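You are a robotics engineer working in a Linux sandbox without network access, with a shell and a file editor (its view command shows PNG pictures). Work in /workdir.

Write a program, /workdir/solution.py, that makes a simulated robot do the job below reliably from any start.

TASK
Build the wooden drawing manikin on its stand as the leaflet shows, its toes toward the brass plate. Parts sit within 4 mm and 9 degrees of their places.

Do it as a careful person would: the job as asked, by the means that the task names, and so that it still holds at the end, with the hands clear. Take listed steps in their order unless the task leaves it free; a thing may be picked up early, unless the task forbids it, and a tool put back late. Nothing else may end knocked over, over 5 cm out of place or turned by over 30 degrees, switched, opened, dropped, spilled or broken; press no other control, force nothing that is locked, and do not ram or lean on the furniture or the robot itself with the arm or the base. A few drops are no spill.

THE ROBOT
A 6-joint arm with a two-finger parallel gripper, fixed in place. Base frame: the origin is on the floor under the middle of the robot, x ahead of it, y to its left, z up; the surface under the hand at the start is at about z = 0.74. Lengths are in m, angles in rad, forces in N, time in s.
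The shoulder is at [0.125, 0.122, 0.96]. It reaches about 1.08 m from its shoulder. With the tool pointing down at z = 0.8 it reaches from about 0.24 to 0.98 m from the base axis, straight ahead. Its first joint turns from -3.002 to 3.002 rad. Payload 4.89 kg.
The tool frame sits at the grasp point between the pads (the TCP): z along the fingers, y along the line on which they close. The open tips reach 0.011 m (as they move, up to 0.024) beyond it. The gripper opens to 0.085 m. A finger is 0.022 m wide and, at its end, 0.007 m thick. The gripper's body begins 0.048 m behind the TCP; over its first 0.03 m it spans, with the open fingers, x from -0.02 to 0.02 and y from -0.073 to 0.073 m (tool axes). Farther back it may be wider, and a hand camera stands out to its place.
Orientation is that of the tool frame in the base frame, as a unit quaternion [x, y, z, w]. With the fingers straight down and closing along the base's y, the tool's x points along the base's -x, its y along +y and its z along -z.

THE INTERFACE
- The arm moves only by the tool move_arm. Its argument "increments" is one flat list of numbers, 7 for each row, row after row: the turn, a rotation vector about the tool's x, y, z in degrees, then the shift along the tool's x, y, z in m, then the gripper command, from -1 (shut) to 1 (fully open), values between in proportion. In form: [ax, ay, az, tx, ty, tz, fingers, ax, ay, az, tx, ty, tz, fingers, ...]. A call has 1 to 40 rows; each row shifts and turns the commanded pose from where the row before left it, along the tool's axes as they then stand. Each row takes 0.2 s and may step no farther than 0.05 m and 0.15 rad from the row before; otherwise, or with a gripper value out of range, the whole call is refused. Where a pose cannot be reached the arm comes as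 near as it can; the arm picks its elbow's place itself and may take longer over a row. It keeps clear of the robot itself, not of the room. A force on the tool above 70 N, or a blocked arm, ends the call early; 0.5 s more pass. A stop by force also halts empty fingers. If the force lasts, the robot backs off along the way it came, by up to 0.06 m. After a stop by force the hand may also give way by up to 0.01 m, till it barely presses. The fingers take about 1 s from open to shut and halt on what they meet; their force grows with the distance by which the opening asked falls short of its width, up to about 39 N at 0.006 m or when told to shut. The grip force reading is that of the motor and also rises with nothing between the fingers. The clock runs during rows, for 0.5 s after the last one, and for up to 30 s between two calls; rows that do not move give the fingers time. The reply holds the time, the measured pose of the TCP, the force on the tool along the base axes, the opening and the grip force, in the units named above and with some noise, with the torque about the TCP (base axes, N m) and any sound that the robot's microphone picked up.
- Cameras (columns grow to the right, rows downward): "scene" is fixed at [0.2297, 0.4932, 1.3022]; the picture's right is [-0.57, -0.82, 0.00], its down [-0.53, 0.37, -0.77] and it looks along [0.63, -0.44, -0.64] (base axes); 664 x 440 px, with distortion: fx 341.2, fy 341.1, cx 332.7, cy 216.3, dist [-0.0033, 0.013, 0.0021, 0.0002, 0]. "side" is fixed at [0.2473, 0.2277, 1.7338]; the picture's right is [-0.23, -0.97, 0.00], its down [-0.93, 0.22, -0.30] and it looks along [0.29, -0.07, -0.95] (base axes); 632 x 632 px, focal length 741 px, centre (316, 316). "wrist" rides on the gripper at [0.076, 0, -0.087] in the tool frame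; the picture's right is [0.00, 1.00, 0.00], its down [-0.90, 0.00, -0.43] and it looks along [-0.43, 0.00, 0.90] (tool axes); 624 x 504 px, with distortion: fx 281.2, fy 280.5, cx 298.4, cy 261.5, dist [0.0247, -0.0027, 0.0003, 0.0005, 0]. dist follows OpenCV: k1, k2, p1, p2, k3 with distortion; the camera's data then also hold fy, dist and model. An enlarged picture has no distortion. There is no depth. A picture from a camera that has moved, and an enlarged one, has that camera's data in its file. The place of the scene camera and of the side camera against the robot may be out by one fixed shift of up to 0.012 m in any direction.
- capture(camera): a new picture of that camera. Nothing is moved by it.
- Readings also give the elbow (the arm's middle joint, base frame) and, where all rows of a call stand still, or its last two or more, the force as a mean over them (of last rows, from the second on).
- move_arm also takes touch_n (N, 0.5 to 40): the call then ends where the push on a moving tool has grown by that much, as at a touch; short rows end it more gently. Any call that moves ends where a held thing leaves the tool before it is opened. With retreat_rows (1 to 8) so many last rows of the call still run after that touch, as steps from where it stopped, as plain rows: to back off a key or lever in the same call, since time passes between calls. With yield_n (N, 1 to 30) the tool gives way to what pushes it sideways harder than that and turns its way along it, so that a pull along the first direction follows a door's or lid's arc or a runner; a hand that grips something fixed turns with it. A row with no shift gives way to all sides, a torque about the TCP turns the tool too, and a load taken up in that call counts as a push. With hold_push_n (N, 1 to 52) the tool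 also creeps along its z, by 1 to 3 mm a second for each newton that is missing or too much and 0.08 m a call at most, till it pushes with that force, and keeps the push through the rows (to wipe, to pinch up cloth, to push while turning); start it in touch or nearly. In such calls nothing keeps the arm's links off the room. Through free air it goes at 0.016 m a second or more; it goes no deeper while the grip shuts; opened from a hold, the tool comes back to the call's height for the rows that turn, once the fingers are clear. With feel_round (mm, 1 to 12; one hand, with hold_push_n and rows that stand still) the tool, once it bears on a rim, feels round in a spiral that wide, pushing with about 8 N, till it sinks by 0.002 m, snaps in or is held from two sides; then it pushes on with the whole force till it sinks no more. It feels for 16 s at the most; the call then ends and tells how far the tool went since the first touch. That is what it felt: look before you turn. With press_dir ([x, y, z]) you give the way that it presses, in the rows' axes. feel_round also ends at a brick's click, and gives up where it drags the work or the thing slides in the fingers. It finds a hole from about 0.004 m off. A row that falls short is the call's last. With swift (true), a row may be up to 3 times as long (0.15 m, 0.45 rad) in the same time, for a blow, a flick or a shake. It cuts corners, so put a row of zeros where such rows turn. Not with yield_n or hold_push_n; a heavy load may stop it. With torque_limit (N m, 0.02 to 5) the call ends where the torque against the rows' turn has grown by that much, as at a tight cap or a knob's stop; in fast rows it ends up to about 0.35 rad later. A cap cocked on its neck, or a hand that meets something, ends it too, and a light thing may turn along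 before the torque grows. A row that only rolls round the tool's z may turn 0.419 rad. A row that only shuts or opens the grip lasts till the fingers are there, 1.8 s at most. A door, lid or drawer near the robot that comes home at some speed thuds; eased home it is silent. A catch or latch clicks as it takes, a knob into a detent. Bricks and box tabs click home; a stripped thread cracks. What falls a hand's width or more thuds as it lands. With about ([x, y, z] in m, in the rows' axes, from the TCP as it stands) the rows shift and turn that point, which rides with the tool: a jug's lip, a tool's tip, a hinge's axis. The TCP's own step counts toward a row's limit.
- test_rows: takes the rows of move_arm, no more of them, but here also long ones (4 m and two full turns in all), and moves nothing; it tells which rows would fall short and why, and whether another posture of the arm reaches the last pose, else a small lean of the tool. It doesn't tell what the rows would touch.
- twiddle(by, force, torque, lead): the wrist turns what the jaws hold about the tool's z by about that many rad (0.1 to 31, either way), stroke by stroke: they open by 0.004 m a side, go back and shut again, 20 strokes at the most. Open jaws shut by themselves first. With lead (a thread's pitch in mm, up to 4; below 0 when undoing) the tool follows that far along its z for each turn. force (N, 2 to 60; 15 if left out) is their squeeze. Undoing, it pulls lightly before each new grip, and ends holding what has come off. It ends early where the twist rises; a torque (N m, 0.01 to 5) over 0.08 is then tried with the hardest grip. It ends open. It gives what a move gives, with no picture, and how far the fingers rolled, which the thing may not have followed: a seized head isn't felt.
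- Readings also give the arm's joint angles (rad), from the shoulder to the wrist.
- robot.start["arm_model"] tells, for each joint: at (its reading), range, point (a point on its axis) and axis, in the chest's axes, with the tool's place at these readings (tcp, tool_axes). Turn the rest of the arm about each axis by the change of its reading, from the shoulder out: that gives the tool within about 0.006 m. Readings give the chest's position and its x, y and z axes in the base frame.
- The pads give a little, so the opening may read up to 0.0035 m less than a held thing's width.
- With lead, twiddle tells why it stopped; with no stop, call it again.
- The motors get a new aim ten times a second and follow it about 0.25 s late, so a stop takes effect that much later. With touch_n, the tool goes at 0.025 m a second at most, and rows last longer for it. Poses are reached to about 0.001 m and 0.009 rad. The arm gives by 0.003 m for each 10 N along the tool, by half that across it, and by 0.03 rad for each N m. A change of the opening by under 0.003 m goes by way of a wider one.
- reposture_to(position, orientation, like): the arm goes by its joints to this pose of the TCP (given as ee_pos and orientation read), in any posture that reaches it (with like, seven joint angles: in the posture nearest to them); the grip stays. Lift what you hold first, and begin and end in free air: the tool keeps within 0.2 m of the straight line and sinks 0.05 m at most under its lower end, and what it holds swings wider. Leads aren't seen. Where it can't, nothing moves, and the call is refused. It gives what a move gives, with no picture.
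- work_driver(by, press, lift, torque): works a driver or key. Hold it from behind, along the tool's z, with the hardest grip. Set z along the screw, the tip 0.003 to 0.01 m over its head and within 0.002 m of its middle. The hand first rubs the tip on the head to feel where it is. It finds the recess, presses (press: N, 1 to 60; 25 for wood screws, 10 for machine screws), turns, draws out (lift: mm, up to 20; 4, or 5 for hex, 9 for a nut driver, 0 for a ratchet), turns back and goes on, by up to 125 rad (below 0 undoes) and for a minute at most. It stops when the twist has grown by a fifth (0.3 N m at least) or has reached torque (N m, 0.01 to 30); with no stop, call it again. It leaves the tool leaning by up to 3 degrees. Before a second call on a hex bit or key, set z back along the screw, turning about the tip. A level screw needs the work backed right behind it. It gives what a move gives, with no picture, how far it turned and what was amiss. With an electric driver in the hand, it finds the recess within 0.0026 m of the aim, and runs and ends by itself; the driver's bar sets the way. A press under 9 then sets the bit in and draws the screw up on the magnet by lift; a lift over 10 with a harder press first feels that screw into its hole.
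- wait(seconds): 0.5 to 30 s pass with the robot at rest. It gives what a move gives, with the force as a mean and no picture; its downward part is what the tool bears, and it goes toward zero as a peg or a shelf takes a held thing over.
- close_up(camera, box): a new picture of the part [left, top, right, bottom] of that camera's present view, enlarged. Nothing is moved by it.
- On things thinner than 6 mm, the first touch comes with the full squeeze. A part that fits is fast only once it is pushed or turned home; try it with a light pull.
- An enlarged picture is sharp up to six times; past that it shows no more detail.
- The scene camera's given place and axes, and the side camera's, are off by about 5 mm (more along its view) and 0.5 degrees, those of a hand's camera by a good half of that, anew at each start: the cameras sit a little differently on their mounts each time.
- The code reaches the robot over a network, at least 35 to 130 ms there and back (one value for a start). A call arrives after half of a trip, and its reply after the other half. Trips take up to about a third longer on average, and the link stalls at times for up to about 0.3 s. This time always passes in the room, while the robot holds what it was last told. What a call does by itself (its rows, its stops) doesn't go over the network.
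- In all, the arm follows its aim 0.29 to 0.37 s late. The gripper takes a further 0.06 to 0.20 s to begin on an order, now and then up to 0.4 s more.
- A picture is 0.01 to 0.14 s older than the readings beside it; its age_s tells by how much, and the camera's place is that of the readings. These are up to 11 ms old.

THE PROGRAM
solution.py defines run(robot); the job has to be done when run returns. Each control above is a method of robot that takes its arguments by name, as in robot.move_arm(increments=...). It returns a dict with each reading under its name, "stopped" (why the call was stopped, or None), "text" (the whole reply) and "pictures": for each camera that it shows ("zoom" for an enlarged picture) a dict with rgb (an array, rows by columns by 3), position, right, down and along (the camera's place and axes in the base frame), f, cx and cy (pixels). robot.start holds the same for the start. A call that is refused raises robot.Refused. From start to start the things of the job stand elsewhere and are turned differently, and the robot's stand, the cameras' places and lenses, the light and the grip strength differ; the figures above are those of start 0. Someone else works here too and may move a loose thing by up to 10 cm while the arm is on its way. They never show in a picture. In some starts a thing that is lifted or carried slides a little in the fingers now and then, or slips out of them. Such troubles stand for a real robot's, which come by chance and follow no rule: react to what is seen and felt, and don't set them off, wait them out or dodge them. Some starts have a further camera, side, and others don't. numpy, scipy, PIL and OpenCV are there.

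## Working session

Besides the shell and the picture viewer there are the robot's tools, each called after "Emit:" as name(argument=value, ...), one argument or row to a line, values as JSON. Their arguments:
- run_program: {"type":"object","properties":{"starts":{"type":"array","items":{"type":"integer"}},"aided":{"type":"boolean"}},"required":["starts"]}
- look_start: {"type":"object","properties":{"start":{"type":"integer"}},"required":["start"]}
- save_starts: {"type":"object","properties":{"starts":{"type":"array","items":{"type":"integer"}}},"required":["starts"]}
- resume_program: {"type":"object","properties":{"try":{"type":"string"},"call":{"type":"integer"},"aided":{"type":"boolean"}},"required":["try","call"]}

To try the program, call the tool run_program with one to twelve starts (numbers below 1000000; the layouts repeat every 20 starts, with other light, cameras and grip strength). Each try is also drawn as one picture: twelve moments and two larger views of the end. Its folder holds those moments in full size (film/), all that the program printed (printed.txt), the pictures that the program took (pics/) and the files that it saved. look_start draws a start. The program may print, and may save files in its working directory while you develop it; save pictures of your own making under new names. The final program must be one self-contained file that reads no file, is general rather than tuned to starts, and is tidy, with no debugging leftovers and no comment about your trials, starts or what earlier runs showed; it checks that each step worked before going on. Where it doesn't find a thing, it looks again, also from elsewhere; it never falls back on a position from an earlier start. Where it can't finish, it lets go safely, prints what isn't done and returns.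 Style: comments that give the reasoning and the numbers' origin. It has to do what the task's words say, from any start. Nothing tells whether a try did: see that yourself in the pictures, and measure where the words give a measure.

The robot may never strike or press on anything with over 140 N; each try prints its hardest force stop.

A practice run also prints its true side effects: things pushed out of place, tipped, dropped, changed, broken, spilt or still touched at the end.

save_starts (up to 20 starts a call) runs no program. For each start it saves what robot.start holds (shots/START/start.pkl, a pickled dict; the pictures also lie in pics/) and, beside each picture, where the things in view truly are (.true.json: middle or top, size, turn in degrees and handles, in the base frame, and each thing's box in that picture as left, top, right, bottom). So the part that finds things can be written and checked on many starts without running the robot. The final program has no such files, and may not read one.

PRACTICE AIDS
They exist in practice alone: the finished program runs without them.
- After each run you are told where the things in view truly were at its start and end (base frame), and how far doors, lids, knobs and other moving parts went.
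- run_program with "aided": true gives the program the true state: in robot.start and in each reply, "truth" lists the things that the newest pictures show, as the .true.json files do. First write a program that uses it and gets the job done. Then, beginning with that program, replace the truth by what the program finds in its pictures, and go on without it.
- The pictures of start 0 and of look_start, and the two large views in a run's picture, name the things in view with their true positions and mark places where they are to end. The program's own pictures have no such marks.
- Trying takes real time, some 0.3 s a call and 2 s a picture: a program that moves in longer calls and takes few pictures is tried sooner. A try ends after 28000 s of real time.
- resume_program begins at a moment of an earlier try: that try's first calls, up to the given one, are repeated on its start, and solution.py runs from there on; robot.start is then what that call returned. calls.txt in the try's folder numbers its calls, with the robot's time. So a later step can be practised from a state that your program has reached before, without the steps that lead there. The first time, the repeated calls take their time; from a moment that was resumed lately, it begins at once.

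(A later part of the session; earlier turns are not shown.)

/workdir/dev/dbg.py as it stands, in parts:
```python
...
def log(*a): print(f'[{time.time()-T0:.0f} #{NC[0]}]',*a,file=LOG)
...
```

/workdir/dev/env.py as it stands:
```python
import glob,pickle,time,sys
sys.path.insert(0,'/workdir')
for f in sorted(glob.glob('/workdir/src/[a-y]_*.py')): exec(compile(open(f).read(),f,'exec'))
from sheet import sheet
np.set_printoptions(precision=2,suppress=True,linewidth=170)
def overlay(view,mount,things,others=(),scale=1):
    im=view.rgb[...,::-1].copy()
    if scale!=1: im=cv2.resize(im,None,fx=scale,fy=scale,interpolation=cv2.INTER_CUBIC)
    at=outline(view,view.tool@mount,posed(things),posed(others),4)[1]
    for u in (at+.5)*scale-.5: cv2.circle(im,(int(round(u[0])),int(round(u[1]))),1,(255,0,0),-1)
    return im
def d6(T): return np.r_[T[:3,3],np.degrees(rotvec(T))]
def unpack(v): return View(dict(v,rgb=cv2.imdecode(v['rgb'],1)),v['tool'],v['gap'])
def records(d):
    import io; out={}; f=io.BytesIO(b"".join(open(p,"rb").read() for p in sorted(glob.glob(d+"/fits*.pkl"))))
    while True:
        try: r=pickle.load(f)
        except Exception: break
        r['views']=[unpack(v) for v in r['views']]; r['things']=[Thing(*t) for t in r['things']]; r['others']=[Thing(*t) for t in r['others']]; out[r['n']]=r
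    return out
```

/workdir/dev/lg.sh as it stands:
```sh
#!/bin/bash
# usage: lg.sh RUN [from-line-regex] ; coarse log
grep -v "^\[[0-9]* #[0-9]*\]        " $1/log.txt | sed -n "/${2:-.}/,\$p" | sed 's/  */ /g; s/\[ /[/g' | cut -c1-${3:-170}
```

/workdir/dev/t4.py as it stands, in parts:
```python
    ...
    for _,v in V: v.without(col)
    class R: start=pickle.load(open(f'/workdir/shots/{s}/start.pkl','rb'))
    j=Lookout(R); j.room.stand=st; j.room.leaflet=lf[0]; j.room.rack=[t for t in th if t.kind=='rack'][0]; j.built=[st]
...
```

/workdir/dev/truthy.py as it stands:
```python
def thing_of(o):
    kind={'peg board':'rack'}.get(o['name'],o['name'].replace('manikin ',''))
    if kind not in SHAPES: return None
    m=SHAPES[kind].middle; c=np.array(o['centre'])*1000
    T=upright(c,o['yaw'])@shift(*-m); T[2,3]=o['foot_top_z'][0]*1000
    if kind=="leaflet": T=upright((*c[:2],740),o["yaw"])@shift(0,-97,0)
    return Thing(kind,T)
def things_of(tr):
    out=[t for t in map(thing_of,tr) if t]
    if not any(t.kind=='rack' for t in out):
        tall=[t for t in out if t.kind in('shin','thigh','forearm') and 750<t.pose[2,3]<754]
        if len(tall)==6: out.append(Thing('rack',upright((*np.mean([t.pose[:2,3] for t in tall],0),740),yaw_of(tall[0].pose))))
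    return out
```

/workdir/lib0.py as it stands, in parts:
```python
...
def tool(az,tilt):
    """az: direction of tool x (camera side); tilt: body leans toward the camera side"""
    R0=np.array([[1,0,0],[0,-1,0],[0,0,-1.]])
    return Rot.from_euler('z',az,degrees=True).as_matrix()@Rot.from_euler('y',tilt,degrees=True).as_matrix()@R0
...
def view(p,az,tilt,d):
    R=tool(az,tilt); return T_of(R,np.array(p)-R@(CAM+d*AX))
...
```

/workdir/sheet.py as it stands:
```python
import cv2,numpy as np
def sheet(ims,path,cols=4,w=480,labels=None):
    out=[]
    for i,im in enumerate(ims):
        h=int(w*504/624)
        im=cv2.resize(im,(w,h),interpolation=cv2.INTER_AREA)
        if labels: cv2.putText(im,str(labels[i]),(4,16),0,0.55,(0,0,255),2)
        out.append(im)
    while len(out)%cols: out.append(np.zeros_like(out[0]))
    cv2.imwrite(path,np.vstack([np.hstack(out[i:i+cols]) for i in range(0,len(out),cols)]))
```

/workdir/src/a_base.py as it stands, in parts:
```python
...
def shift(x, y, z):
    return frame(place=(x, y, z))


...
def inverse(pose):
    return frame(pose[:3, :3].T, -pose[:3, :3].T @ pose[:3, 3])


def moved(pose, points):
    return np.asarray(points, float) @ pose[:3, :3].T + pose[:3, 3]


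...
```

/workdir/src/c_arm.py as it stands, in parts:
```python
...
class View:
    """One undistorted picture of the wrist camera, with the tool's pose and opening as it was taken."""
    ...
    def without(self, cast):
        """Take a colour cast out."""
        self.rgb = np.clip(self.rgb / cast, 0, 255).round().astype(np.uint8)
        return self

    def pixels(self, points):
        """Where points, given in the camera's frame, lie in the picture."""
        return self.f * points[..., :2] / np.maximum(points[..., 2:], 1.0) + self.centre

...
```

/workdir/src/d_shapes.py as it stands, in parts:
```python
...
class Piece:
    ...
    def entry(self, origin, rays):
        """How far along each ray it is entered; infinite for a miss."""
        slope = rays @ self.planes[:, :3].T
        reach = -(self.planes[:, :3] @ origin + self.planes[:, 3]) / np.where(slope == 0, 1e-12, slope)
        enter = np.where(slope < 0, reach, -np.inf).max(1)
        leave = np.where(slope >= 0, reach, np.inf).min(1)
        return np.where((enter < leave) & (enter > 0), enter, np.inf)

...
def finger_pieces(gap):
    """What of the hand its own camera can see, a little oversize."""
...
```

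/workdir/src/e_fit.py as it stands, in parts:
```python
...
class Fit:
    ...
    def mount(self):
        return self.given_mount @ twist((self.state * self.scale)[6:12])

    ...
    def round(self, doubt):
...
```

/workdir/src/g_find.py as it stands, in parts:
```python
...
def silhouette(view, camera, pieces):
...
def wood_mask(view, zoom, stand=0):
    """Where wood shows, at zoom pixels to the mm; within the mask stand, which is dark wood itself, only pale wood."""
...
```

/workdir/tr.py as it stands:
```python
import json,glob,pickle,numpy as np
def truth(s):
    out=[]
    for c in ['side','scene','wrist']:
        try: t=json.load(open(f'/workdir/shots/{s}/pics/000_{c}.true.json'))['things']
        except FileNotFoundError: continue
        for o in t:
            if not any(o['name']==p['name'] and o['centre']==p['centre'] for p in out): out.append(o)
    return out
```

View /workdir/pics/a.png

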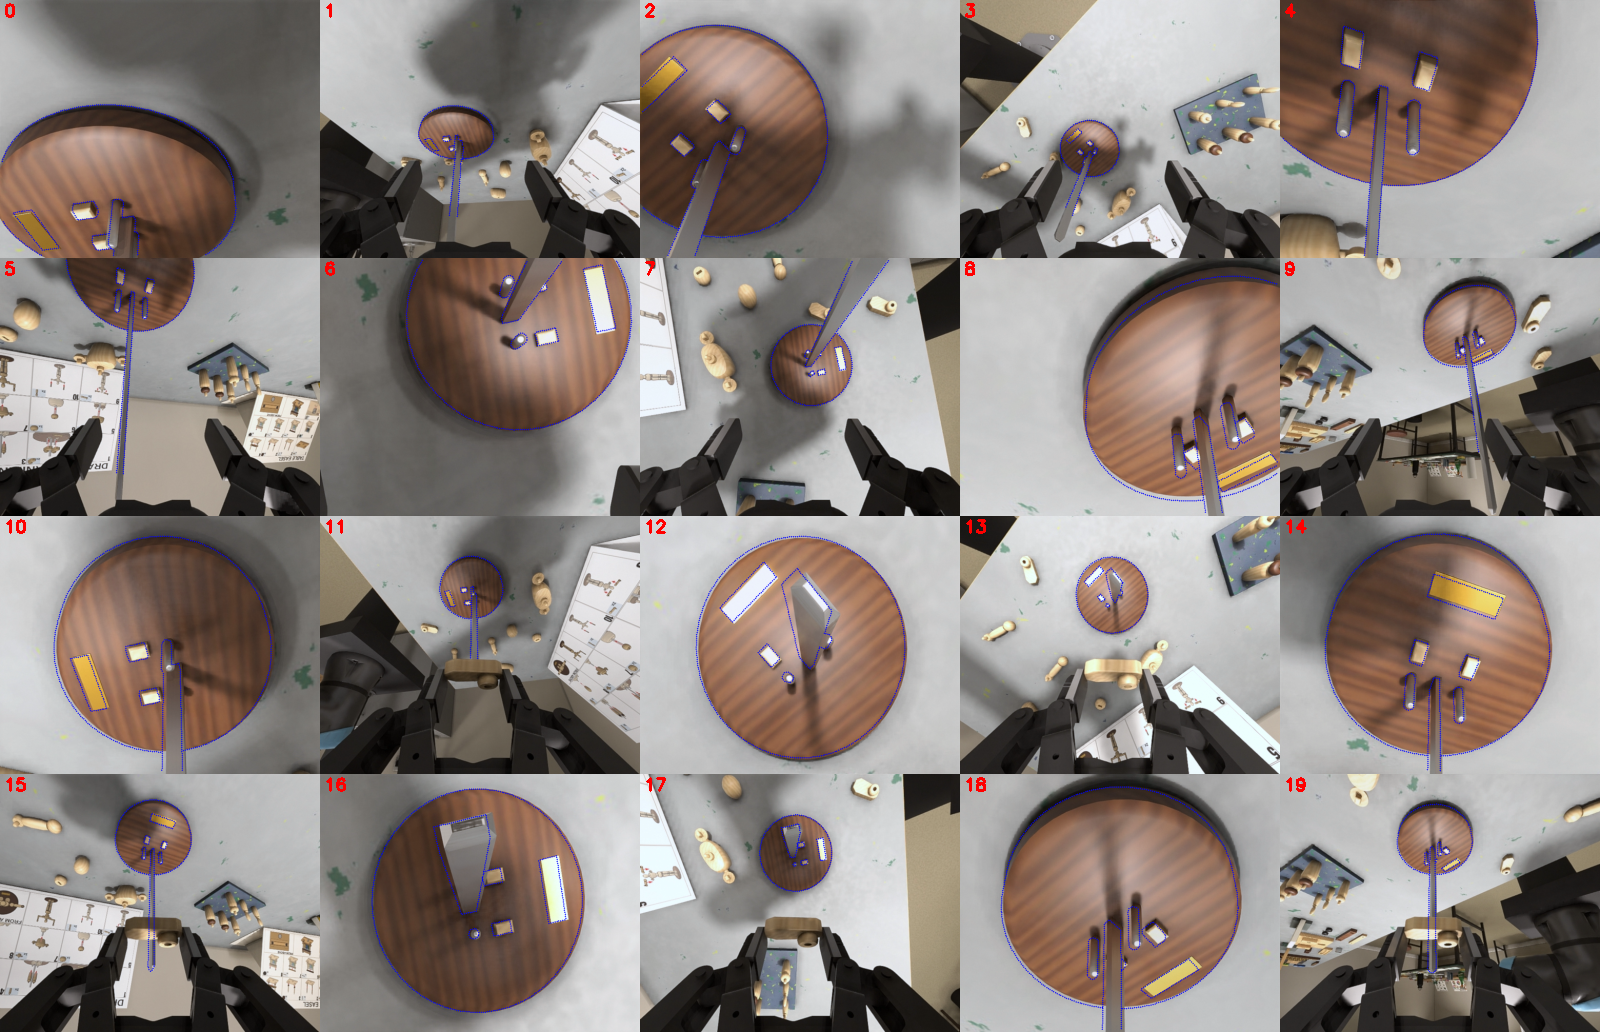

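View /workdir/runs/012_start0/film.png

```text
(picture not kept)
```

```bash
cd /workdir; cat > dev/t8.py <<'E'
exec(open('/workdir/dev/env.py').read())
rec=records(sys.argv[1]); ims=[]; names=[]; seen={}
for n,r in rec.items():
    if r['who']=='check_load':
        k=r['things'][0].kind; seen[k]=seen.get(k,0)+1
        if seen[k]<=2:
            ims.append(overlay(r['views'][0],r['mount'],r['things'],r['others'])); names.append(f'{n} {k}')
sheet(ims,'/workdir/pics/a.png',5,320,names)
E
python3 dev/t8.py runs/012_start13
```

```text
(no output)
```

View /workdir/pics/a.png

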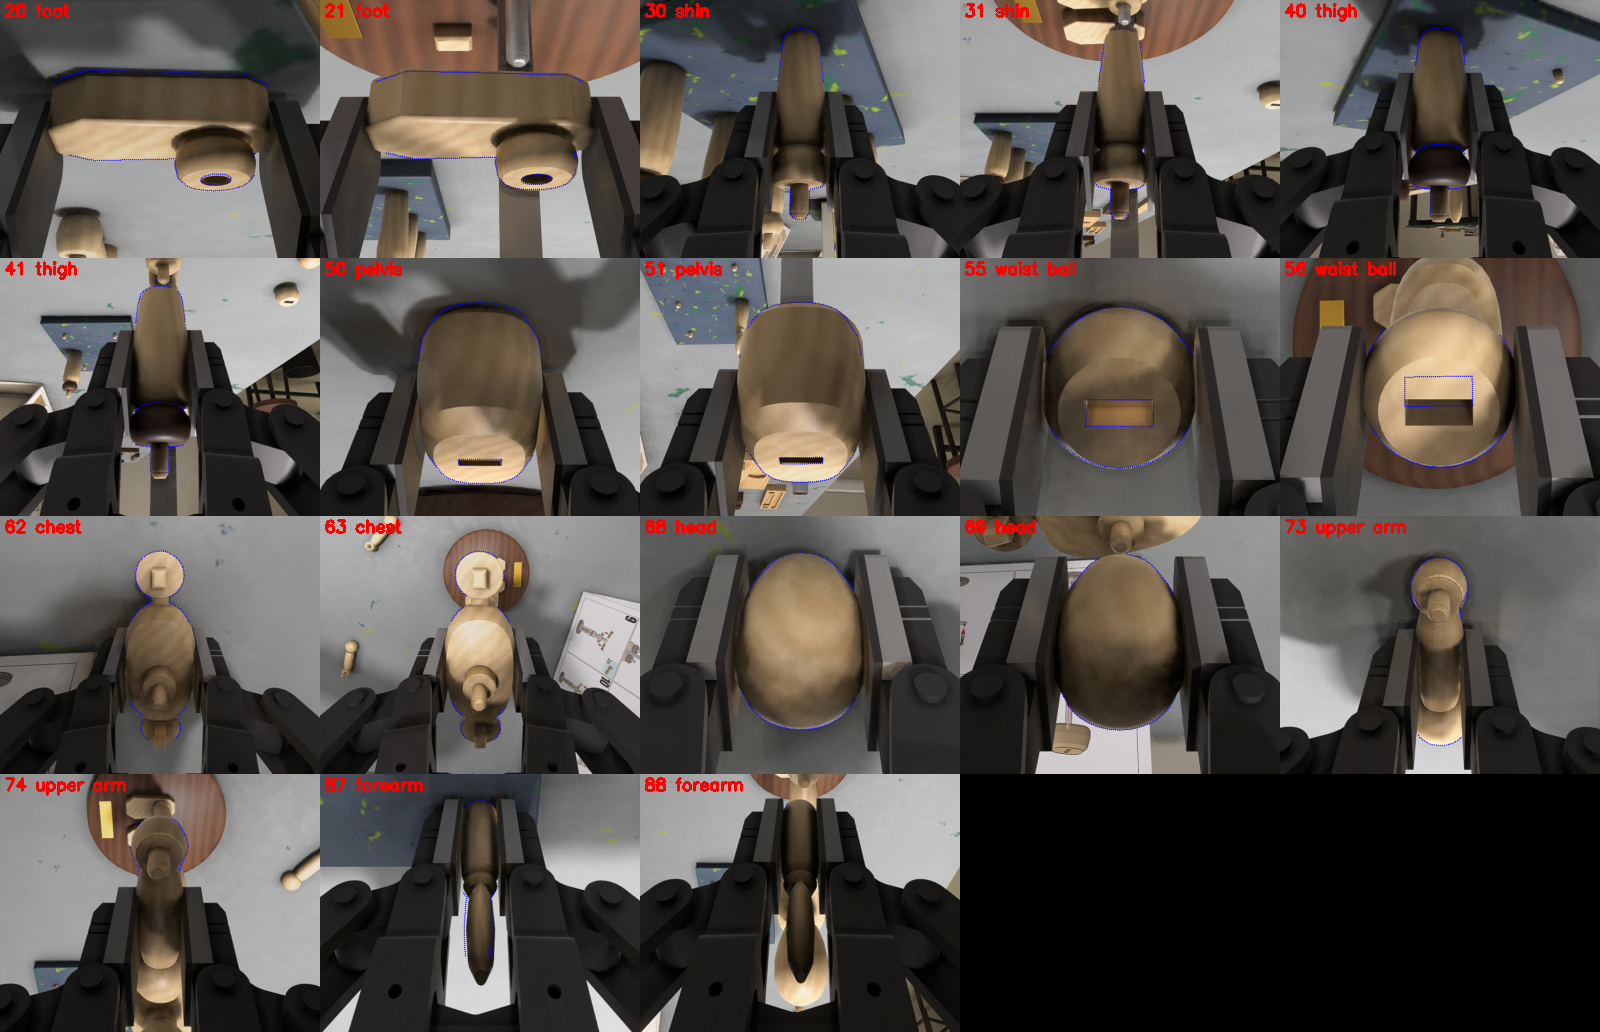

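```bash
cd /workdir; dev/lg.sh runs/012_start13 | grep -v " fit[0-9]* " | sed -n 1,34p; ls runs/012_start13/pics | head -5; ls runs/012_start13/pics | wc -l; sed -n 1,8p runs/012_start13/calls.txt | cut -c1-200
```

```text
[32 #17] scene stand [470.4 -448.07 856.5 ] 57 leaflet [517.6 -774.2] -134 rack [702.02 -261.55 746. ] cast [0.98 1.02 1.01]
[61 #32] stand [471.63 -450.77 856.34] 57.7 table 739.84
[61 #32] scan [702. -262.] 0 missing 14
[81 #45] identify [616. -528.] -> chest [617.1 -527.3 773.4] 133 lean 0
[86 #47] identify [709. -332.] -> thigh [706.8 -326.9 786.8] 11 lean 0
[94 #49] identify [743. -279.] -> thigh [738.8 -276.1 786.8] 7 lean 0
[102 #51] identify [777. -225.] -> shin [770.8 -225. 785.8] 14 lean 0
[109 #53] identify [646. -294.] -> shin [647.6 -289.5 785.8] 6 lean 0
[113 #55] identify [680. -240.] -> forearm [679.4 -238.6 784.3] 58 lean 0
[116 #57] identify [713. -186.] -> forearm [711.5 -187.7 784.3] 58 lean 0
[116 #57] identify [1017. -222.] -> none
[116 #57] scan [414. -423.] 0 missing 7
[131 #68] identify [344. -669.] -> head [344.1 -670.8 759.8] 13 lean 0
[135 #70] identify [304. -558.] -> pelvis [302.4 -562.6 753.9] 34 lean 0
[140 #72] identify [368. -311.] -> upper arm [365.2 -308.3 752.1] -165 lean 0
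[146 #74] identify [184. -448.] -> upper arm [175.3 -450.8 752.1] -139 lean 0
[151 #76] identify [479. -211.] -> foot [484.5 -204.5 749.8] -133 lean 0
[158 #78] identify [421. -258.] -> waist ball [423.2 -252.8 748.9] 52 lean 0
[158 #78] scan [228. -619.] 0 missing 1
[165 #82] identify [124. -599.] -> none
[165 #82] scan [154. -493.] 0 missing 1
[170 #86] identify [235. -321.] -> none
[170 #86] scan [347. -291.] 0 missing 1
[174 #89] FORGET waist ball [423. -253. 749.]
[174 #89] FORGET foot [484. -204. 750.]
[177 #92] identify [413. -252.] -> none
[182 #94] identify [243. -309.] -> foot [240.4 -312. 749.9] 17 lean 0
[187 #96] identify [483. -215.] -> foot [484.5 -203.9 749.9] -132 lean 0
[187 #96] scan [533. -95.] 0 missing 1
[198 #102] identify [425. -246.] -> waist ball [423.3 -252.7 748.8] 51 lean 0
[198 #102] ===== foot
[199 #102] pick foot [240. -312. 750.] lean 0 grip cost 13 w 46.7 pitch 30 site in tool [6.9 2.31 17.95]
[213 #109] GRIP CHANGED [2.68 0.09 -0.72 0.01 1.91 0.43] gap 47.0
[231 #112] GRIP CHANGED [-1.43 -0.03 0.45 0.02 -0.84 -0.26] gap 47.0
000_scene.json
000_scene.png
000_side.json
000_side.png
000_wrist.json
272
1 1.9 s move_arm
2 4.8 s move_arm
3 4.8 s close_up
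4 6.9 s move_arm
5 7.0 s close_up
6 9.7 s move_arm
7 9.7 s close_up
8 11.8 s move_arm
```

```bash
cd /workdir; cat > dev/slide0.py <<'E'
def ridges(view, blur):
    """The picture's edges as complex numbers: twice their direction, so that light and dark may swap; and their clearness."""
    picture = np.log(cv2.GaussianBlur(view.rgb.astype(np.float32), (0, 0), blur) + 15)
    slope = (cv2.Sobel(picture, -1, 1, 0) + 1j * cv2.Sobel(picture, -1, 0, 1)) * blur / 8
    square = (slope ** 2).mean(2)
    return square / (np.abs(square) + EPS ** 2), np.abs(square)
EPS=0.01

class Hold:
    def __init__(self, view, mount, shape, grip):
        self.mount, self.view = mount, view
        pieces = [(piece, grip) for piece in shape.pieces]
        self.zoom = view.f / np.linalg.norm(moved(grip, shape.middle) - mount[:3, 3])
        hand = [(piece, np.eye(4)) for piece in finger_pieces(round(view.gap))]
        # every 3rd pixel
        ys, xs = np.mgrid[0:view.size[1]:3, 0:view.size[0]:3]
        rays = view.rays(np.c_[xs.ravel(), ys.ravel()]) @ mount[:3, :3].T
        depth = np.full(len(rays), np.inf); front = np.full(len(rays), np.inf)
        for group, out in ((pieces, depth), (hand, front)):
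            for piece, pose in group:
                m=silhouette(view, mount, [(piece, pose)])[::3, ::3].ravel() > 0
                out[m] = np.minimum(out[m], piece.entry(moved(inverse(pose), mount[:3, 3]), rays[m] @ pose[:3, :3]))
        depth, front = depth.reshape(xs.shape).astype(np.float32), front.reshape(xs.shape)
        r=int(round(0.5*self.zoom/3))*2+1
        wide = cv2.erode(np.minimum(depth,1e4), np.ones((r, r)))
        depth = np.where(np.isfinite(depth), depth, np.where(np.isfinite(front),1e4,wide))
        ok = (depth < front)&(depth<1e3)
        self.points={}
        for blur in BLURS:
            field, clear = ridges(view, max(1,blur*self.zoom))
            field, clear = field[::3, ::3], clear[::3, ::3]
            peak=((clear>=cv2.dilate(clear,np.ones((1,3))))|(clear>=cv2.dilate(clear,np.ones((3,1)))))&ok
            idx=np.flatnonzero(peak.ravel()&(clear.ravel()>(EPS*.7)**2))
            idx=idx[np.random.default_rng(0).permutation(len(idx))[:NPT]]
            self.points[blur]=(mount[:3,3]+rays[idx]*depth.ravel()[idx,None], field.ravel()[idx])
    def scores(self, view, blur, moves):
        field=ridges(view,max(1,blur*self.zoom*view.f/self.view.f))[0]; field=np.dstack([field.real,field.imag]).astype(np.float32)
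        points,marks=self.points[blur]
        M=(inverse(self.mount)@moves).astype(np.float32); out=[]
        for k in range(0,len(M),2000):
            local=points.astype(np.float32)@M[k:k+2000,:3,:3].transpose(0,2,1)+M[k:k+2000,None,:3,3]
            got=cv2.remap(field,view.pixels(local).astype(np.float32),None,cv2.INTER_LINEAR)
            out.append((got[...,0]@marks.real+got[...,1]@marks.imag)/np.abs(marks).sum())
        return np.concatenate(out)
BLURS=(0.4,0.15); NPT=500
def moves(g):
    g=np.atleast_2d(g); c,s=np.cos(np.radians(g[:,2])),np.sin(np.radians(g[:,2])); M=np.tile(np.eye(4),(len(g),1,1))
    M[:,0,0]=c;M[:,0,2]=s;M[:,2,0]=-s;M[:,2,2]=c;M[:,0,3]=g[:,0];M[:,2,3]=g[:,1]
    return shift(0,0,10)@M@shift(0,0,-10)
E
cat > dev/t9.py <<'E'
exec(open('/workdir/dev/env.py').read()); exec(open('/workdir/dev/slide0.py').read())
ims=[]
for d in sys.argv[1:]:
  rec=records(d); H=None
  for n,r in rec.items():
    if r['who']=='pick': H=None
    if r['who']=='check_load':
        t=r['things'][0]; v=r['views'][0]; t0=time.time()
        if H is None:
            H=Hold(v,r['mount'],t.shape,inverse(v.tool)@t.pose); im=v.rgb[...,::-1].copy()
            for u in v.pixels(moved(inverse(H.mount),H.points[BLURS[1]][0])): cv2.circle(im,(int(u[0]),int(u[1])),2,(255,0,0),-1)
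            ims.append(im); continue
        g=np.array(list(itertools.product(np.arange(-12,12.1,.75),np.arange(-12,12.1,.75),np.arange(-24,25,3))))
        s=H.scores(v,BLURS[0],moves(g)); z=H.scores(v,BLURS[0],moves([0,0,0]))[0]; b=g[s.argmax()]
        far=(np.abs(g)/[3,3,8]).max(1)>1
        g2=b+np.array(list(itertools.product(np.arange(-1.5,1.6,.15),np.arange(-1.5,1.6,.15),np.arange(-4,4.1,.5))))
        s2=H.scores(v,BLURS[1],moves(g2)); z2=H.scores(v,BLURS[1],moves([0,0,0]))[0]
        print(n,t.kind,[len(p[0]) for p in H.points.values()],'zero %.2f best %.2f'%(z,s.max()),b,'far %.2f'%s[far].max(),'| fine zero %.2f best %.2f'%(z2,s2.max()),g2[s2.argmax()],'%.1fs'%(time.time()-t0))
sheet(ims[:15],'/workdir/pics/a.png',5,320,['']*15)
E
python3 dev/t9.py runs/012_start13 runs/012_start0
```

```text
21 foot [500, 500] zero 0.58 best 0.58 [ 0.75 -0.75  3.  ] far 0.49 | fine zero 0.50 best 0.50 [ 0.15 -0.15  0.5 ] 1.4s
26 foot [500, 500] zero 0.40 best 0.41 [-0.75  1.5   3.  ] far 0.36 | fine zero 0.36 best 0.37 [-0.    0.15  0.5 ] 1.9s
31 shin [500, 500] zero 0.57 best 0.57 [0.   0.75 3.  ] far 0.54 | fine zero 0.53 best 0.53 [ 0.15 -0.15 -0.5 ] 1.5s
36 shin [500, 500] zero 0.57 best 0.57 [-0.75  1.5   3.  ] far 0.54 | fine zero 0.48 best 0.49 [0.3  0.15 2.5 ] 1.4s
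41 thigh [500, 500] zero 0.61 best 0.61 [0. 0. 0.] far 0.55 | fine zero 0.50 best 0.51 [-0.45  0.45  0.5 ] 1.0s
46 thigh [500, 500] zero 0.51 best 0.51 [ 0.   -0.75 -3.  ] far 0.49 | fine zero 0.46 best 0.46 [ 0.3 -0.3  0.5] 1.1s
51 pelvis [500, 500] zero 0.52 best 0.52 [-0.75  0.75  0.  ] far 0.43 | fine zero 0.43 best 0.45 [-0.75  0.75 -0.5 ] 1.4s
56 waist ball [500, 500] zero 0.57 best 0.59 [-1.5   2.25 -6.  ] far 0.59 | fine zero 0.44 best 0.44 [-0.6   0.75 -2.  ] 1.7s
58 waist ball [500, 500] zero 0.54 best 0.56 [-3.    3.75  0.  ] far 0.56 | fine zero 0.38 best 0.38 [-1.65  2.25 -2.5 ] 1.6s
63 chest [500, 500] zero 0.42 best 0.42 [0. 0. 0.] far 0.34 | fine zero 0.43 best 0.43 [-0.   -0.15  0.  ] 1.3s
69 head [500, 500] zero 0.41 best 0.47 [0.75 0.   0.  ] far 0.44 | fine zero 0.35 best 0.39 [ 1.2 -1.5 -4. ] 1.2s
74 upper arm [500, 500] zero 0.45 best 0.45 [0. 0. 0.] far 0.43 | fine zero 0.37 best 0.37 [-0. -0.  0.] 1.3s
81 upper arm [500, 500] zero 0.33 best 0.36 [-1.5  3.  -3. ] far 0.35 | fine zero 0.33 best 0.32 [-1.05  1.8  -1.  ] 1.2s
88 forearm [500, 500] zero 0.79 best 0.79 [0. 0. 0.] far 0.76 | fine zero 0.68 best 0.69 [-0.   -0.45 -1.  ] 1.3s
19 foot [500, 500] zero 0.50 best 0.50 [0. 0. 0.] far 0.45 | fine zero 0.35 best 0.40 [-1.05  1.5   3.5 ] 0.8s
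22 foot [500, 500] zero 0.51 best 0.53 [0.   0.75 3.  ] far 0.46 | fine zero 0.36 best 0.41 [-1.5   2.25  1.  ] 0.9s
24 foot [500, 500] zero 0.50 best 0.52 [0.   0.75 3.  ] far 0.47 | fine zero 0.34 best 0.40 [-1.2  1.8  2. ] 1.0s
29 foot [500, 500] zero 0.39 best 0.40 [ 0.75 -0.75  0.  ] far 0.39 | fine zero 0.33 best 0.34 [-0.3   0.45  0.5 ] 1.1s
31 foot [500, 500] zero 0.38 best 0.40 [ 0.75 -0.75  0.  ] far 0.38 | fine zero 0.32 best 0.34 [ 0.45 -0.6   1.5 ] 0.9s
36 shin [500, 500] zero 0.46 best 0.46 [0. 0. 0.] far 0.43 | fine zero 0.46 best 0.46 [ 0.15 -0.3  -0.5 ] 1.3s
41 shin [500, 500] zero 0.60 best 0.61 [ 1.5 -1.5  0. ] far 0.58 | fine zero 0.61 best 0.61 [ 0.15 -0.15  0.  ] 1.4s
46 thigh [500, 500] zero 0.43 best 0.43 [ 0.75 -0.75  0.  ] far 0.42 | fine zero 0.43 best 0.43 [ 0.15 -0.    0.  ] 1.5s
```

View /workdir/pics/a.png

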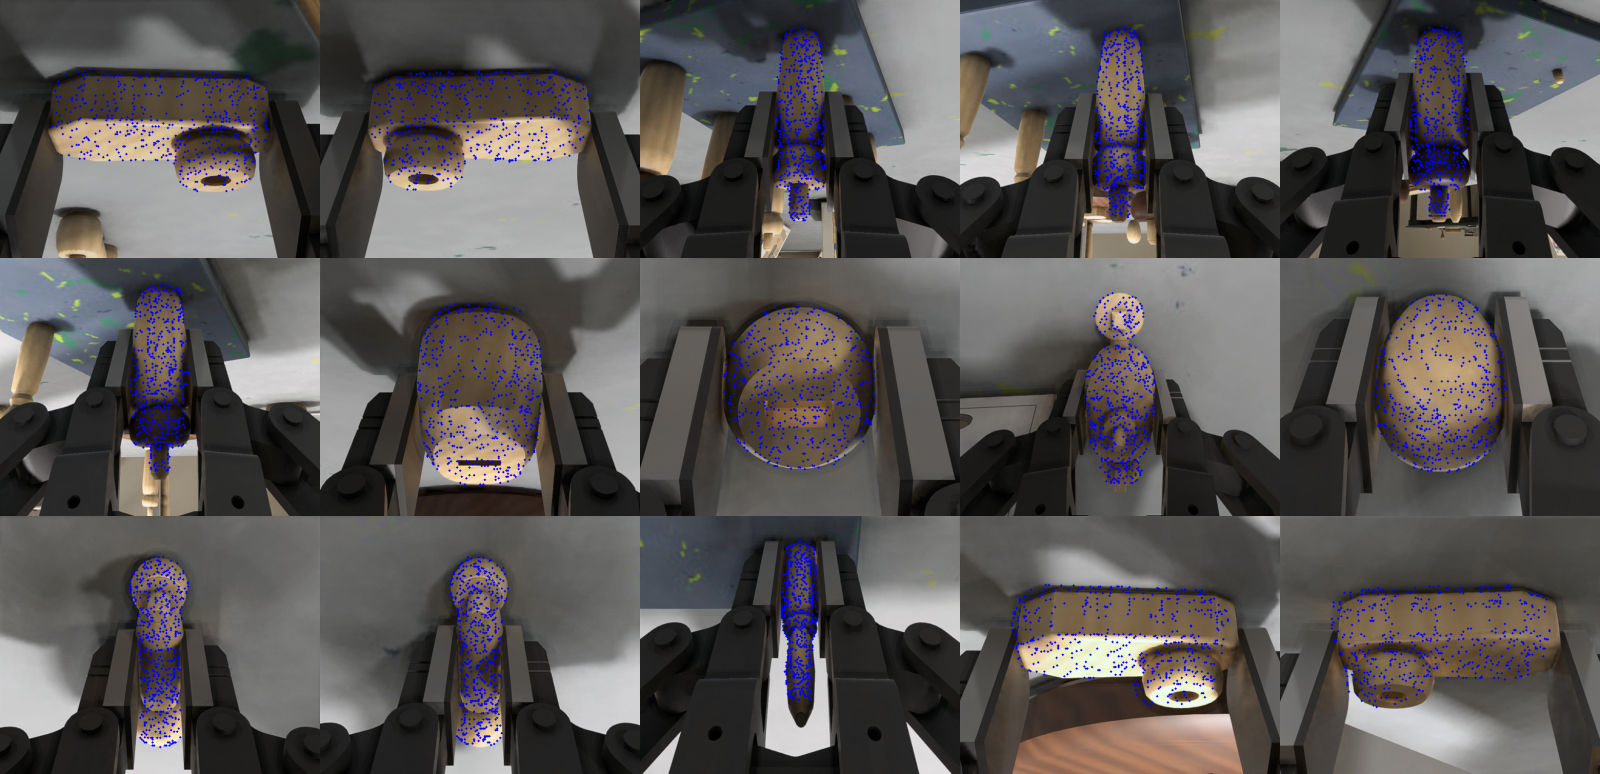

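```bash
cd /workdir; cat > dev/slide0.py <<'E'
def sharp_edges(view):
    """A map of thin edges: 0 off them; on them, a complex number with twice their direction, so that light and dark may swap."""
    picture = cv2.GaussianBlur(np.log(view.rgb.astype(np.float32) + 25), (0, 0), 1.6)
    slope = cv2.Sobel(picture, -1, 1, 0) + 1j * cv2.Sobel(picture, -1, 0, 1)
    square = (slope ** 2).mean(2)
    steep, angle = np.sqrt(np.abs(square)), np.angle(square) / 2
    rows, columns = np.indices(steep.shape, np.float32)
    def beside(step): return cv2.remap(steep, columns + step * np.cos(angle), rows + step * np.sin(angle), cv2.INTER_LINEAR)
    crest = (steep >= beside(1)) & (steep > beside(-1))
    # a step of h gives a Sobel value of 2 h
    rise = np.maximum(steep - np.maximum(beside(4), beside(-4)), 0) / 2
    return np.where(crest & (rise > EPS / 2), np.exp(2j * angle) * rise ** 2 / (rise ** 2 + EPS ** 2), 0)
EPS=0.05

class Hold:
    def __init__(self, view, mount, shape, grip):
        self.mount, self.view = mount, view
        pieces = [(piece, grip) for piece in shape.pieces]
        self.zoom = view.f / np.linalg.norm(moved(grip, shape.middle) - mount[:3, 3])
        hand = [(piece, np.eye(4)) for piece in finger_pieces(round(view.gap))]
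        edges=sharp_edges(view)
        r=int(0.8*self.zoom)
        mask=cv2.dilate(silhouette(view,mount,pieces),np.ones((2*r+1,1)))
        ys,xs=np.nonzero((edges!=0)&(mask>0)); at=np.c_[xs,ys].astype(float)
        def depths(group,at):
            rays=view.rays(at)@mount[:3,:3].T
            return np.min([piece.entry(moved(inverse(pose), mount[:3, 3]), rays @ pose[:3, :3]) for piece,pose in group],0)
        depth=depths(pieces,at); front=depths(hand,at)
        near=np.minimum(depths(pieces,at+(0,r+1)),depths(pieces,at-(0,r+1)))
        depth=np.where(np.isfinite(depth)|np.isfinite(front),depth,near)
        marks=edges[ys,xs]
        ok=depth<front
        w=np.abs(marks)*(0.25+0.75*np.sin(np.angle(marks)/2)**2)
        idx=np.flatnonzero(ok); self.total=np.abs(marks[ok]).sum()/self.zoom
        idx=idx[np.searchsorted(np.cumsum(w[idx]),(np.arange(NPT)+.5)/NPT*w[idx].sum())]
        self.points=moved(mount,view.rays(at[idx])*depth[idx,None]); self.marks=marks[idx]/np.abs(marks[idx])
    def scores(self, edges, view, blur, moves):
        s=blur*self.zoom*view.f/self.view.f
        field=cv2.GaussianBlur(np.dstack([edges.real,edges.imag]).astype(np.float32),(0,0),s)*s*2.5
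        points,marks=self.points,self.marks
        M=(inverse(self.mount)@moves).astype(np.float32); out=[]
        for k in range(0,len(M),2000):
            local=points.astype(np.float32)@M[k:k+2000,:3,:3].transpose(0,2,1)+M[k:k+2000,None,:3,3]
            got=cv2.remap(field,view.pixels(local).astype(np.float32),None,cv2.INTER_LINEAR)
            out.append(np.clip(got[...,0]*marks.real+got[...,1]*marks.imag,0,CAP).mean(1)/CAP)
        return np.concatenate(out)
BLURS=(0.45,0.15); NPT=300; CAP=0.6
def moves(g):
    g=np.atleast_2d(g); c,s=np.cos(np.radians(g[:,2])),np.sin(np.radians(g[:,2])); M=np.tile(np.eye(4),(len(g),1,1))
    M[:,0,0]=c;M[:,0,2]=s;M[:,2,0]=-s;M[:,2,2]=c;M[:,0,3]=g[:,0];M[:,2,3]=g[:,1]
    return shift(0,0,10)@M@shift(0,0,-10)
E
cat > dev/t9.py <<'E'
exec(open('/workdir/dev/env.py').read()); exec(open('/workdir/dev/slide0.py').read())
ims=[]
for d in sys.argv[1:]:
  rec=records(d); H=None
  for n,r in rec.items():
    if r['who']=='pick': H=None
    if r['who']=='check_load':
        t=r['things'][0]; v=r['views'][0]; t0=time.time()
        if H is None:
            H=Hold(v,r['mount'],t.shape,inverse(v.tool)@t.pose); im=v.rgb[...,::-1].copy()
            for u in v.pixels(moved(inverse(H.mount),H.points)): cv2.circle(im,(int(u[0]),int(u[1])),2,(255,0,0),-1)
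            ims.append(im); continue
        g=np.array(list(itertools.product(np.arange(-12,12.1,.75),np.arange(-12,12.1,.75),np.arange(-24,25,3))))
        e=sharp_edges(v)
        s=H.scores(e,v,BLURS[0],moves(g)); z=H.scores(e,v,BLURS[0],moves([0,0,0]))[0]; b=g[s.argmax()]
        far=(np.abs(g)/[3,3,8]).max(1)>1
        g2=b+np.array(list(itertools.product(np.arange(-1.5,1.6,.15),np.arange(-1.5,1.6,.15),np.arange(-4,4.1,.5))))
        s2=H.scores(e,v,BLURS[1],moves(g2)); z2=H.scores(e,v,BLURS[1],moves([0,0,0]))[0]
        down=v.tool[2,:3]*-1; z3=H.scores(e,v,BLURS[1],moves([[down[0]*k,down[2]*k,0] for k in (1,2,4)]))
        print(n,t.kind,'len %.0f'%H.total,'zero %.2f best %.2f'%(z,s.max()),b,'far %.2f'%s[far].max(),'| fine zero %.2f best %.2f'%(z2,s2.max()),g2[s2.argmax()],z3,'%.1fs'%(time.time()-t0))
sheet(ims[:15],'/workdir/pics/a.png',5,320,['']*15)
E
python3 dev/t9.py runs/012_start13 runs/012_start0
```

```text
21 foot len 261 zero 0.68 best 0.69 [ 0.75 -0.75  0.  ] far 0.63 | fine zero 0.52 best 0.57 [ 0.9  -1.05  1.  ] [0.02 0.08 0.03] 1.1s
26 foot len 238 zero 0.62 best 0.65 [ 0.75 -0.75  0.  ] far 0.55 | fine zero 0.32 best 0.48 [ 1.5 -1.5  0. ] [0.15 0.09 0.05] 0.5s
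31 shin len 185 zero 0.69 best 0.69 [0. 0. 0.] far 0.63 | fine zero 0.55 best 0.55 [-0.15  0.3   0.5 ] [0.18 0.15 0.06] 0.5s
36 shin len 179 zero 0.61 best 0.62 [-0.75  0.75  3.  ] far 0.55 | fine zero 0.45 best 0.46 [-0.15  0.3   0.5 ] [0.18 0.18 0.09] 0.5s
41 thigh len 173 zero 0.68 best 0.68 [0. 0. 0.] far 0.58 | fine zero 0.48 best 0.50 [-0.3  0.3  0. ] [0.12 0.18 0.07] 0.6s
46 thigh len 184 zero 0.47 best 0.49 [-1.5   2.25  3.  ] far 0.45 | fine zero 0.33 best 0.32 [-0.6   0.75  0.5 ] [0.17 0.18 0.08] 0.5s
51 pelvis len 223 zero 0.79 best 0.79 [0. 0. 0.] far 0.63 | fine zero 0.68 best 0.69 [-0.3   0.45  0.  ] [0.17 0.08 0.03] 0.5s
56 waist ball len 172 zero 0.73 best 0.79 [-0.75  1.5  -6.  ] far 0.75 | fine zero 0.56 best 0.60 [-0.45  0.6  -2.5 ] [0.51 0.31 0.21] 0.6s
58 waist ball len 172 zero 0.79 best 0.80 [-0.75  0.75  0.  ] far 0.74 | fine zero 0.67 best 0.68 [-0.45  0.6   0.  ] [0.18 0.13 0.04] 0.6s
63 chest len 414 zero 0.64 best 0.64 [0. 0. 0.] far 0.49 | fine zero 0.49 best 0.49 [-0. -0.  0.] [0.28 0.18 0.1 ] 0.6s
69 head len 124 zero 0.72 best 0.73 [ 0.75 -0.75  0.  ] far 0.69 | fine zero 0.55 best 0.56 [-0.3   0.45  0.5 ] [0.12 0.08 0.06] 0.7s
74 upper arm len 178 zero 0.59 best 0.59 [0. 0. 0.] far 0.55 | fine zero 0.44 best 0.45 [-0.9   1.35 -1.  ] [0.14 0.07 0.05] 0.7s
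81 upper arm len 188 zero 0.57 best 0.59 [ 0.75 -0.75  0.  ] far 0.52 | fine zero 0.41 best 0.44 [-0.15  0.75 -1.5 ] [0.25 0.12 0.08] 0.8s
88 forearm len 134 zero 0.75 best 0.75 [0. 0. 0.] far 0.75 | fine zero 0.60 best 0.63 [ 0.6 -0.6 -0.5] [0.3  0.21 0.15] 0.8s
19 foot len 281 zero 0.61 best 0.63 [ 0.75 -0.75  3.  ] far 0.59 | fine zero 0.31 best 0.48 [ 1.65 -1.8   0.5 ] [0.14 0.07 0.05] 0.6s
22 foot len 281 zero 0.60 best 0.63 [-0.75  1.5   3.  ] far 0.60 | fine zero 0.19 best 0.42 [-1.95  2.85  0.  ] [0.22 0.08 0.06] 0.6s
24 foot len 281 zero 0.60 best 0.63 [-0.75  1.5   3.  ] far 0.59 | fine zero 0.23 best 0.41 [-2.1  3.   0.5] [0.19 0.08 0.04] 0.5s
29 foot len 238 zero 0.62 best 0.64 [ 0.75 -0.75  0.  ] far 0.59 | fine zero 0.34 best 0.41 [ 1.5 -1.8  0. ] [0.13 0.08 0.02] 0.6s
31 foot len 238 zero 0.61 best 0.61 [ 0.75 -0.75  0.  ] far 0.56 | fine zero 0.27 best 0.37 [ 0.3  -0.45  1.5 ] [0.13 0.08 0.03] 0.5s
36 shin len 177 zero 0.59 best 0.59 [ 0.75 -0.75  0.  ] far 0.55 | fine zero 0.47 best 0.49 [ 0.3 -0.3  0. ] [0.16 0.1  0.08] 0.6s
41 shin len 190 zero 0.65 best 0.66 [ 0.75 -0.75  0.  ] far 0.59 | fine zero 0.51 best 0.52 [ 0.3 -0.3  0. ] [0.14 0.12 0.08] 0.7s
46 thigh len 192 zero 0.53 best 0.53 [0. 0. 0.] far 0.45 | fine zero 0.39 best 0.43 [ 0.45 -0.45 -0.5 ] [0.14 0.11 0.06] 0.5s
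```

```bash
cd /workdir; ls runs/012_start13/pics | grep png | sed -n 55,72p | tr '\n' ' '; sed -n 83,92p runs/012_start13/calls.txt | tr '\n' ';'; cat > dev/t10.py <<'E'
exec(open('/workdir/dev/env.py').read())
import json
d=sys.argv[1]; fs=sorted(glob.glob(d+'/pics/*zoom*.png'))
calls=[l.split() for l in open(d+'/calls.txt')]; nums=[int(c[0]) for c in calls if c[-1]=='close_up']
print(len(fs),len(nums))
ims=[];names=[]
for n in map(int,sys.argv[2].split(',')):
    f=fs[nums.index(n)]; im=cv2.imread(f); meta=json.load(open(f[:-3]+'json'))
    v=View(dict(rgb=im[...,::-1].copy(),f=meta.get('f',meta.get('fx')),cx=meta['cx'],cy=meta['cy']),np.eye(4),85).without(np.array([0.98,1.02,1.01]))
    m=wood_mask(v,v.f/480); o=im.copy(); o[m>0]=(0,0,255)
    ims+=[im,o]; names+=[str(n)]*2
sheet(ims,'/workdir/pics/a.png',4,400,names)
E
python3 dev/t10.py runs/012_start13 86,88,89,91
```

```text
099_zoom.png 101_zoom.png 102_zoom.png 103_zoom.png 105_zoom.png 106_zoom.png 107_zoom.png 108_zoom.png 109_zoom.png 112_zoom.png 114_zoom.png 117_zoom.png 118_zoom.png 119_zoom.png 121_zoom.png 125_zoom.png 130_zoom.png 133_zoom.png 83 126.4 s move_arm;84 126.5 s close_up;85 126.5 s close_up;86 127.0 s close_up;87 129.6 s move_arm;88 129.6 s close_up;89 129.7 s close_up;90 130.1 s close_up;91 130.1 s close_up;92 130.2 s close_up;133 133
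```

View /workdir/pics/a.png

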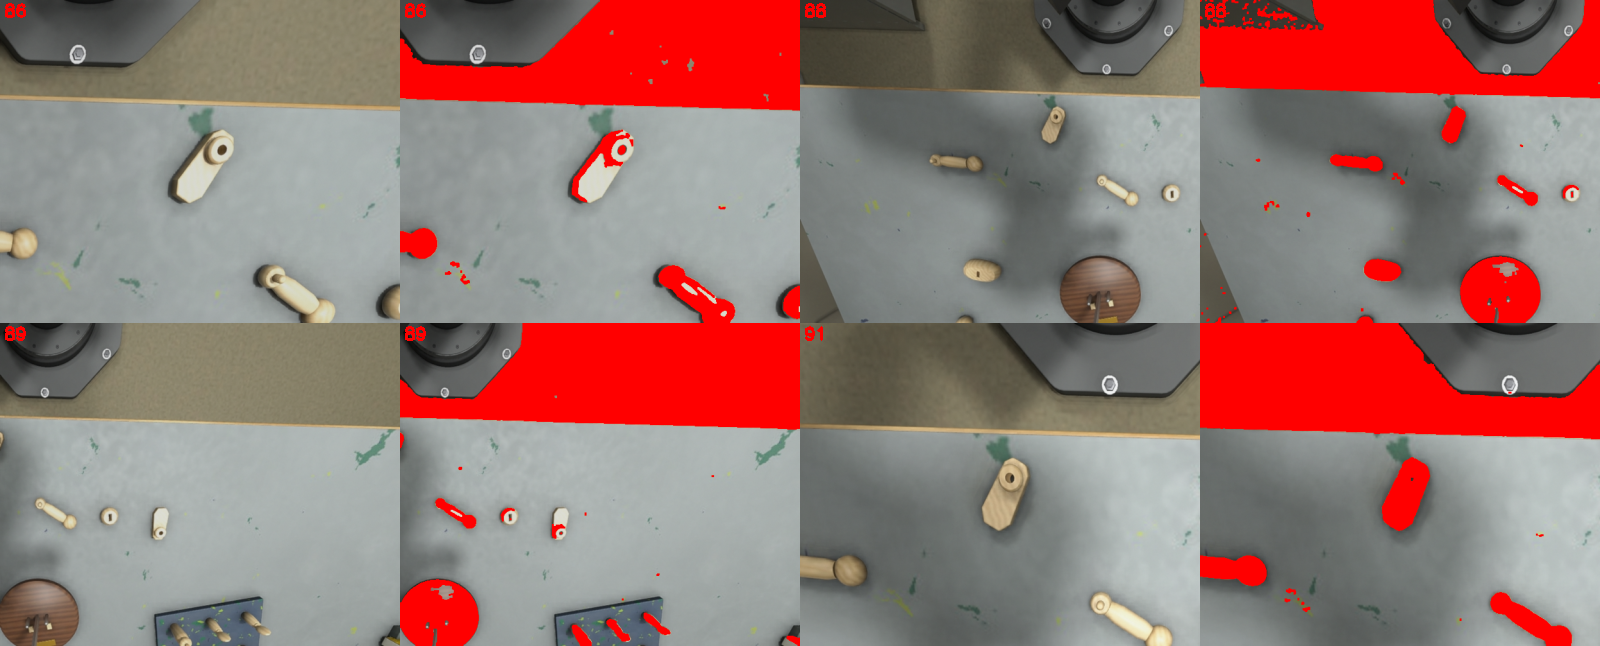

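```bash
cd /workdir; cat > dev/t11.py <<'E'
exec(open('/workdir/dev/env.py').read())
import json
d='runs/012_start13'; fs=sorted(glob.glob(d+'/pics/*zoom*.png'))
calls=[l.split() for l in open(d+'/calls.txt')]; nums=[int(c[0]) for c in calls if c[-1]=='close_up']
im=cv2.imread(fs[nums.index(86)])[...,::-1]; print(im[265:275,305:315].reshape(-1,3).mean(0), im[265:275,405:415].reshape(-1,3).mean(0), im.reshape(-1,3).max(0))
# saturation levels over all saved starts
for s in range(20):
    st=pickle.load(open(f'shots/{s}/start.pkl','rb')); a=cv2.blur(st['pictures']['wrist']['rgb'],(3,3)).reshape(-1,3)
    print(s,np.percentile(a,99.95,axis=0),np.percentile(a,70,axis=0),end=' | ')
E
python3 dev/t11.py; cat dev/data.py dev/t4.py
```

```text
[215.5  215.98 202.6 ] [164.88 172.89 170.91] [222 220 220]
0 [240. 225. 216.] [193. 179. 166.] | 1 [251. 254. 242.] [158. 168. 170.] | 2 [255. 255. 254.] [187. 172. 137.] | 3 [246. 244. 228.] [172. 174. 169.] | 4 [255. 255. 251.] [196. 194. 184.] | 5 [255.   247.75 228.  ] [146. 141. 131.] | 6 [250. 241. 228.] [155. 150. 136.] | 7 [255. 249. 214.] [169. 160. 147.] | 8 [254. 241. 215.] [156. 139. 109.] | 9 [250. 237. 216.] [172. 162. 152.] | 10 [255. 236. 211.] [170. 155. 122.] | 11 [255. 251. 201.] [159. 146. 114.] | 12 [254. 252. 227.] [171. 155. 122.] | 13 [238. 238. 221.] [149. 149. 146.] | 14 [242.75 231.   220.  ] [146. 145. 139.] | 15 [248. 253. 248.] [182. 186. 184.] | 16 [255. 255. 255.] [240. 247. 254.] | 17 [214. 204. 180.] [127. 127. 121.] | 18 [215. 219. 210.] [151. 155. 151.] | 19 [255.   253.   232.75] [158. 146. 131.] | import json,os
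exec(open('/workdir/dev/truthy.py').read())
from tr import truth
def survey_data(s):
    """[(tag,View)], mount, true things"""
    d='/workdir/runs/008_start2' if s==2 else f'/workdir/runs/011_start{s}'
    if s==2:
        L,m=pickle.load(open(d+'/survey.pkl','rb')); tr={(o['name'],tuple(o['centre'])):o for x in L for o in x[3] or []}
        return [('wide' if i%5==0 else 'tile',View(dict(p,rgb=cv2.imdecode(p['rgb'],1)),T,g)) for i,(p,T,g,_) in enumerate(L)],m,things_of(list(tr.values()))
    if os.path.exists(d+'/survey.pkl'):
        L,m,tr=pickle.load(open(d+'/survey.pkl','rb'))
        return [(tag,View(dict(p,rgb=cv2.imdecode(p['rgb'],1)),T,g)) for tag,p,T,g in L],m,things_of(tr)
    class R: start=pickle.load(open(f'/workdir/shots/{s}/start.pkl','rb'))
    m=Arm(R).mount; out=[]
    for f in sorted(glob.glob(d+'/pics/*zoom.png')):
        c=json.load(open(f[:-3]+'json')); C=frame(Rotation.from_matrix(np.c_[c['right'],c['down'],c['along']]).as_matrix(),np.array(c['position'])*1000)
        out.append(('wide',View(dict(c,rgb=cv2.imread(f)[...,::-1].copy()),C@inverse(m),85)))
    return out,m,things_of(truth(s))
exec(open('/workdir/dev/env.py').read()); exec(open('/workdir/dev/data.py').read())
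ims=[]; SC=[]
_ov=overlap; _rf=Lookout.refit
def rf(self,t,v,d):
    f=_rf(self,t,v,d); SC.append([t,f.match,None]); return f
Lookout.refit=rf
def overlap(v,c,t,p,cov):
    o=_ov(v,c,t,p,cov)
    if SC and SC[-1][0] is t: SC[-1][2]=o
    return o
for s in (1,4,7):
    V,m,th=survey_data(s); W=[v for t,v in V if t=='wide']; t0=time.time()
    st=[t for t in th if t.kind=='stand'][0]
    c=spot_stand(W,m,740); P=stand_pose(W,m,c,740); col=table_colour(W,m,np.r_[c[:2],740])
    lf=[t for t in th if t.kind=='leaflet']; p,w=spot_leaflet(W,m,np.r_[c[:2],740])
    print(s,'stand err',d6(inverse(st.pose)@P)[[0,1,5]],'leaflet',round(w),[d6(inverse(l.pose)@p)[[0,1,5]] for l in lf if p is not None],round(time.time()-t0,1))
    if s not in (1,4,7): continue
    for _,v in V: v.without(col)
    class R: start=pickle.load(open(f'/workdir/shots/{s}/start.pkl','rb'))
    j=Lookout(R); j.room.stand=st; j.room.leaflet=lf[0]; j.room.rack=[t for t in th if t.kind=='rack'][0]; j.built=[st]
    for tag,v in V:
        if tag=='wide': continue
        j.room.things=[st,lf[0],j.room.rack]; found,cov=j.patches(v); im=v.rgb[...,::-1].copy(); im[cov>0]//=2
        for mask,place,area in found:
            cv2.drawContours(im,cv2.findContours(mask,0,1)[0],-1,(0,0,255),2)
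            if tag=='zoom':
                j.missing=list(KIT); j.zoom=lambda p:v; n=len(j.room.things); t0=time.time(); SC.clear(); j.identify(place); B={}
                for t,mt,o in sorted(SC,key=lambda x:-x[1]-x[2]): B.setdefault((t.kind,round(lean_of(t.pose)/45)*45),(round(o,2),round(float(mt),2)))
                true=min(th,key=lambda t:np.linalg.norm(t.middle-place))
                if len(j.room.things)>n:
                    t=j.room.things.pop(); print('   ',true.kind,'->',t.kind,np.round(t.middle-true.middle,1),round(wrapped(yaw_of(t.pose)-yaw_of(true.pose))),round(lean_of(t.pose)),list(B.items())[:3])
                else: print('   ',true.kind,'NONE',round(area))
        if tag=='tile': ims.append(im)
sheet(ims,'/workdir/pics/a.png',6,300)
```

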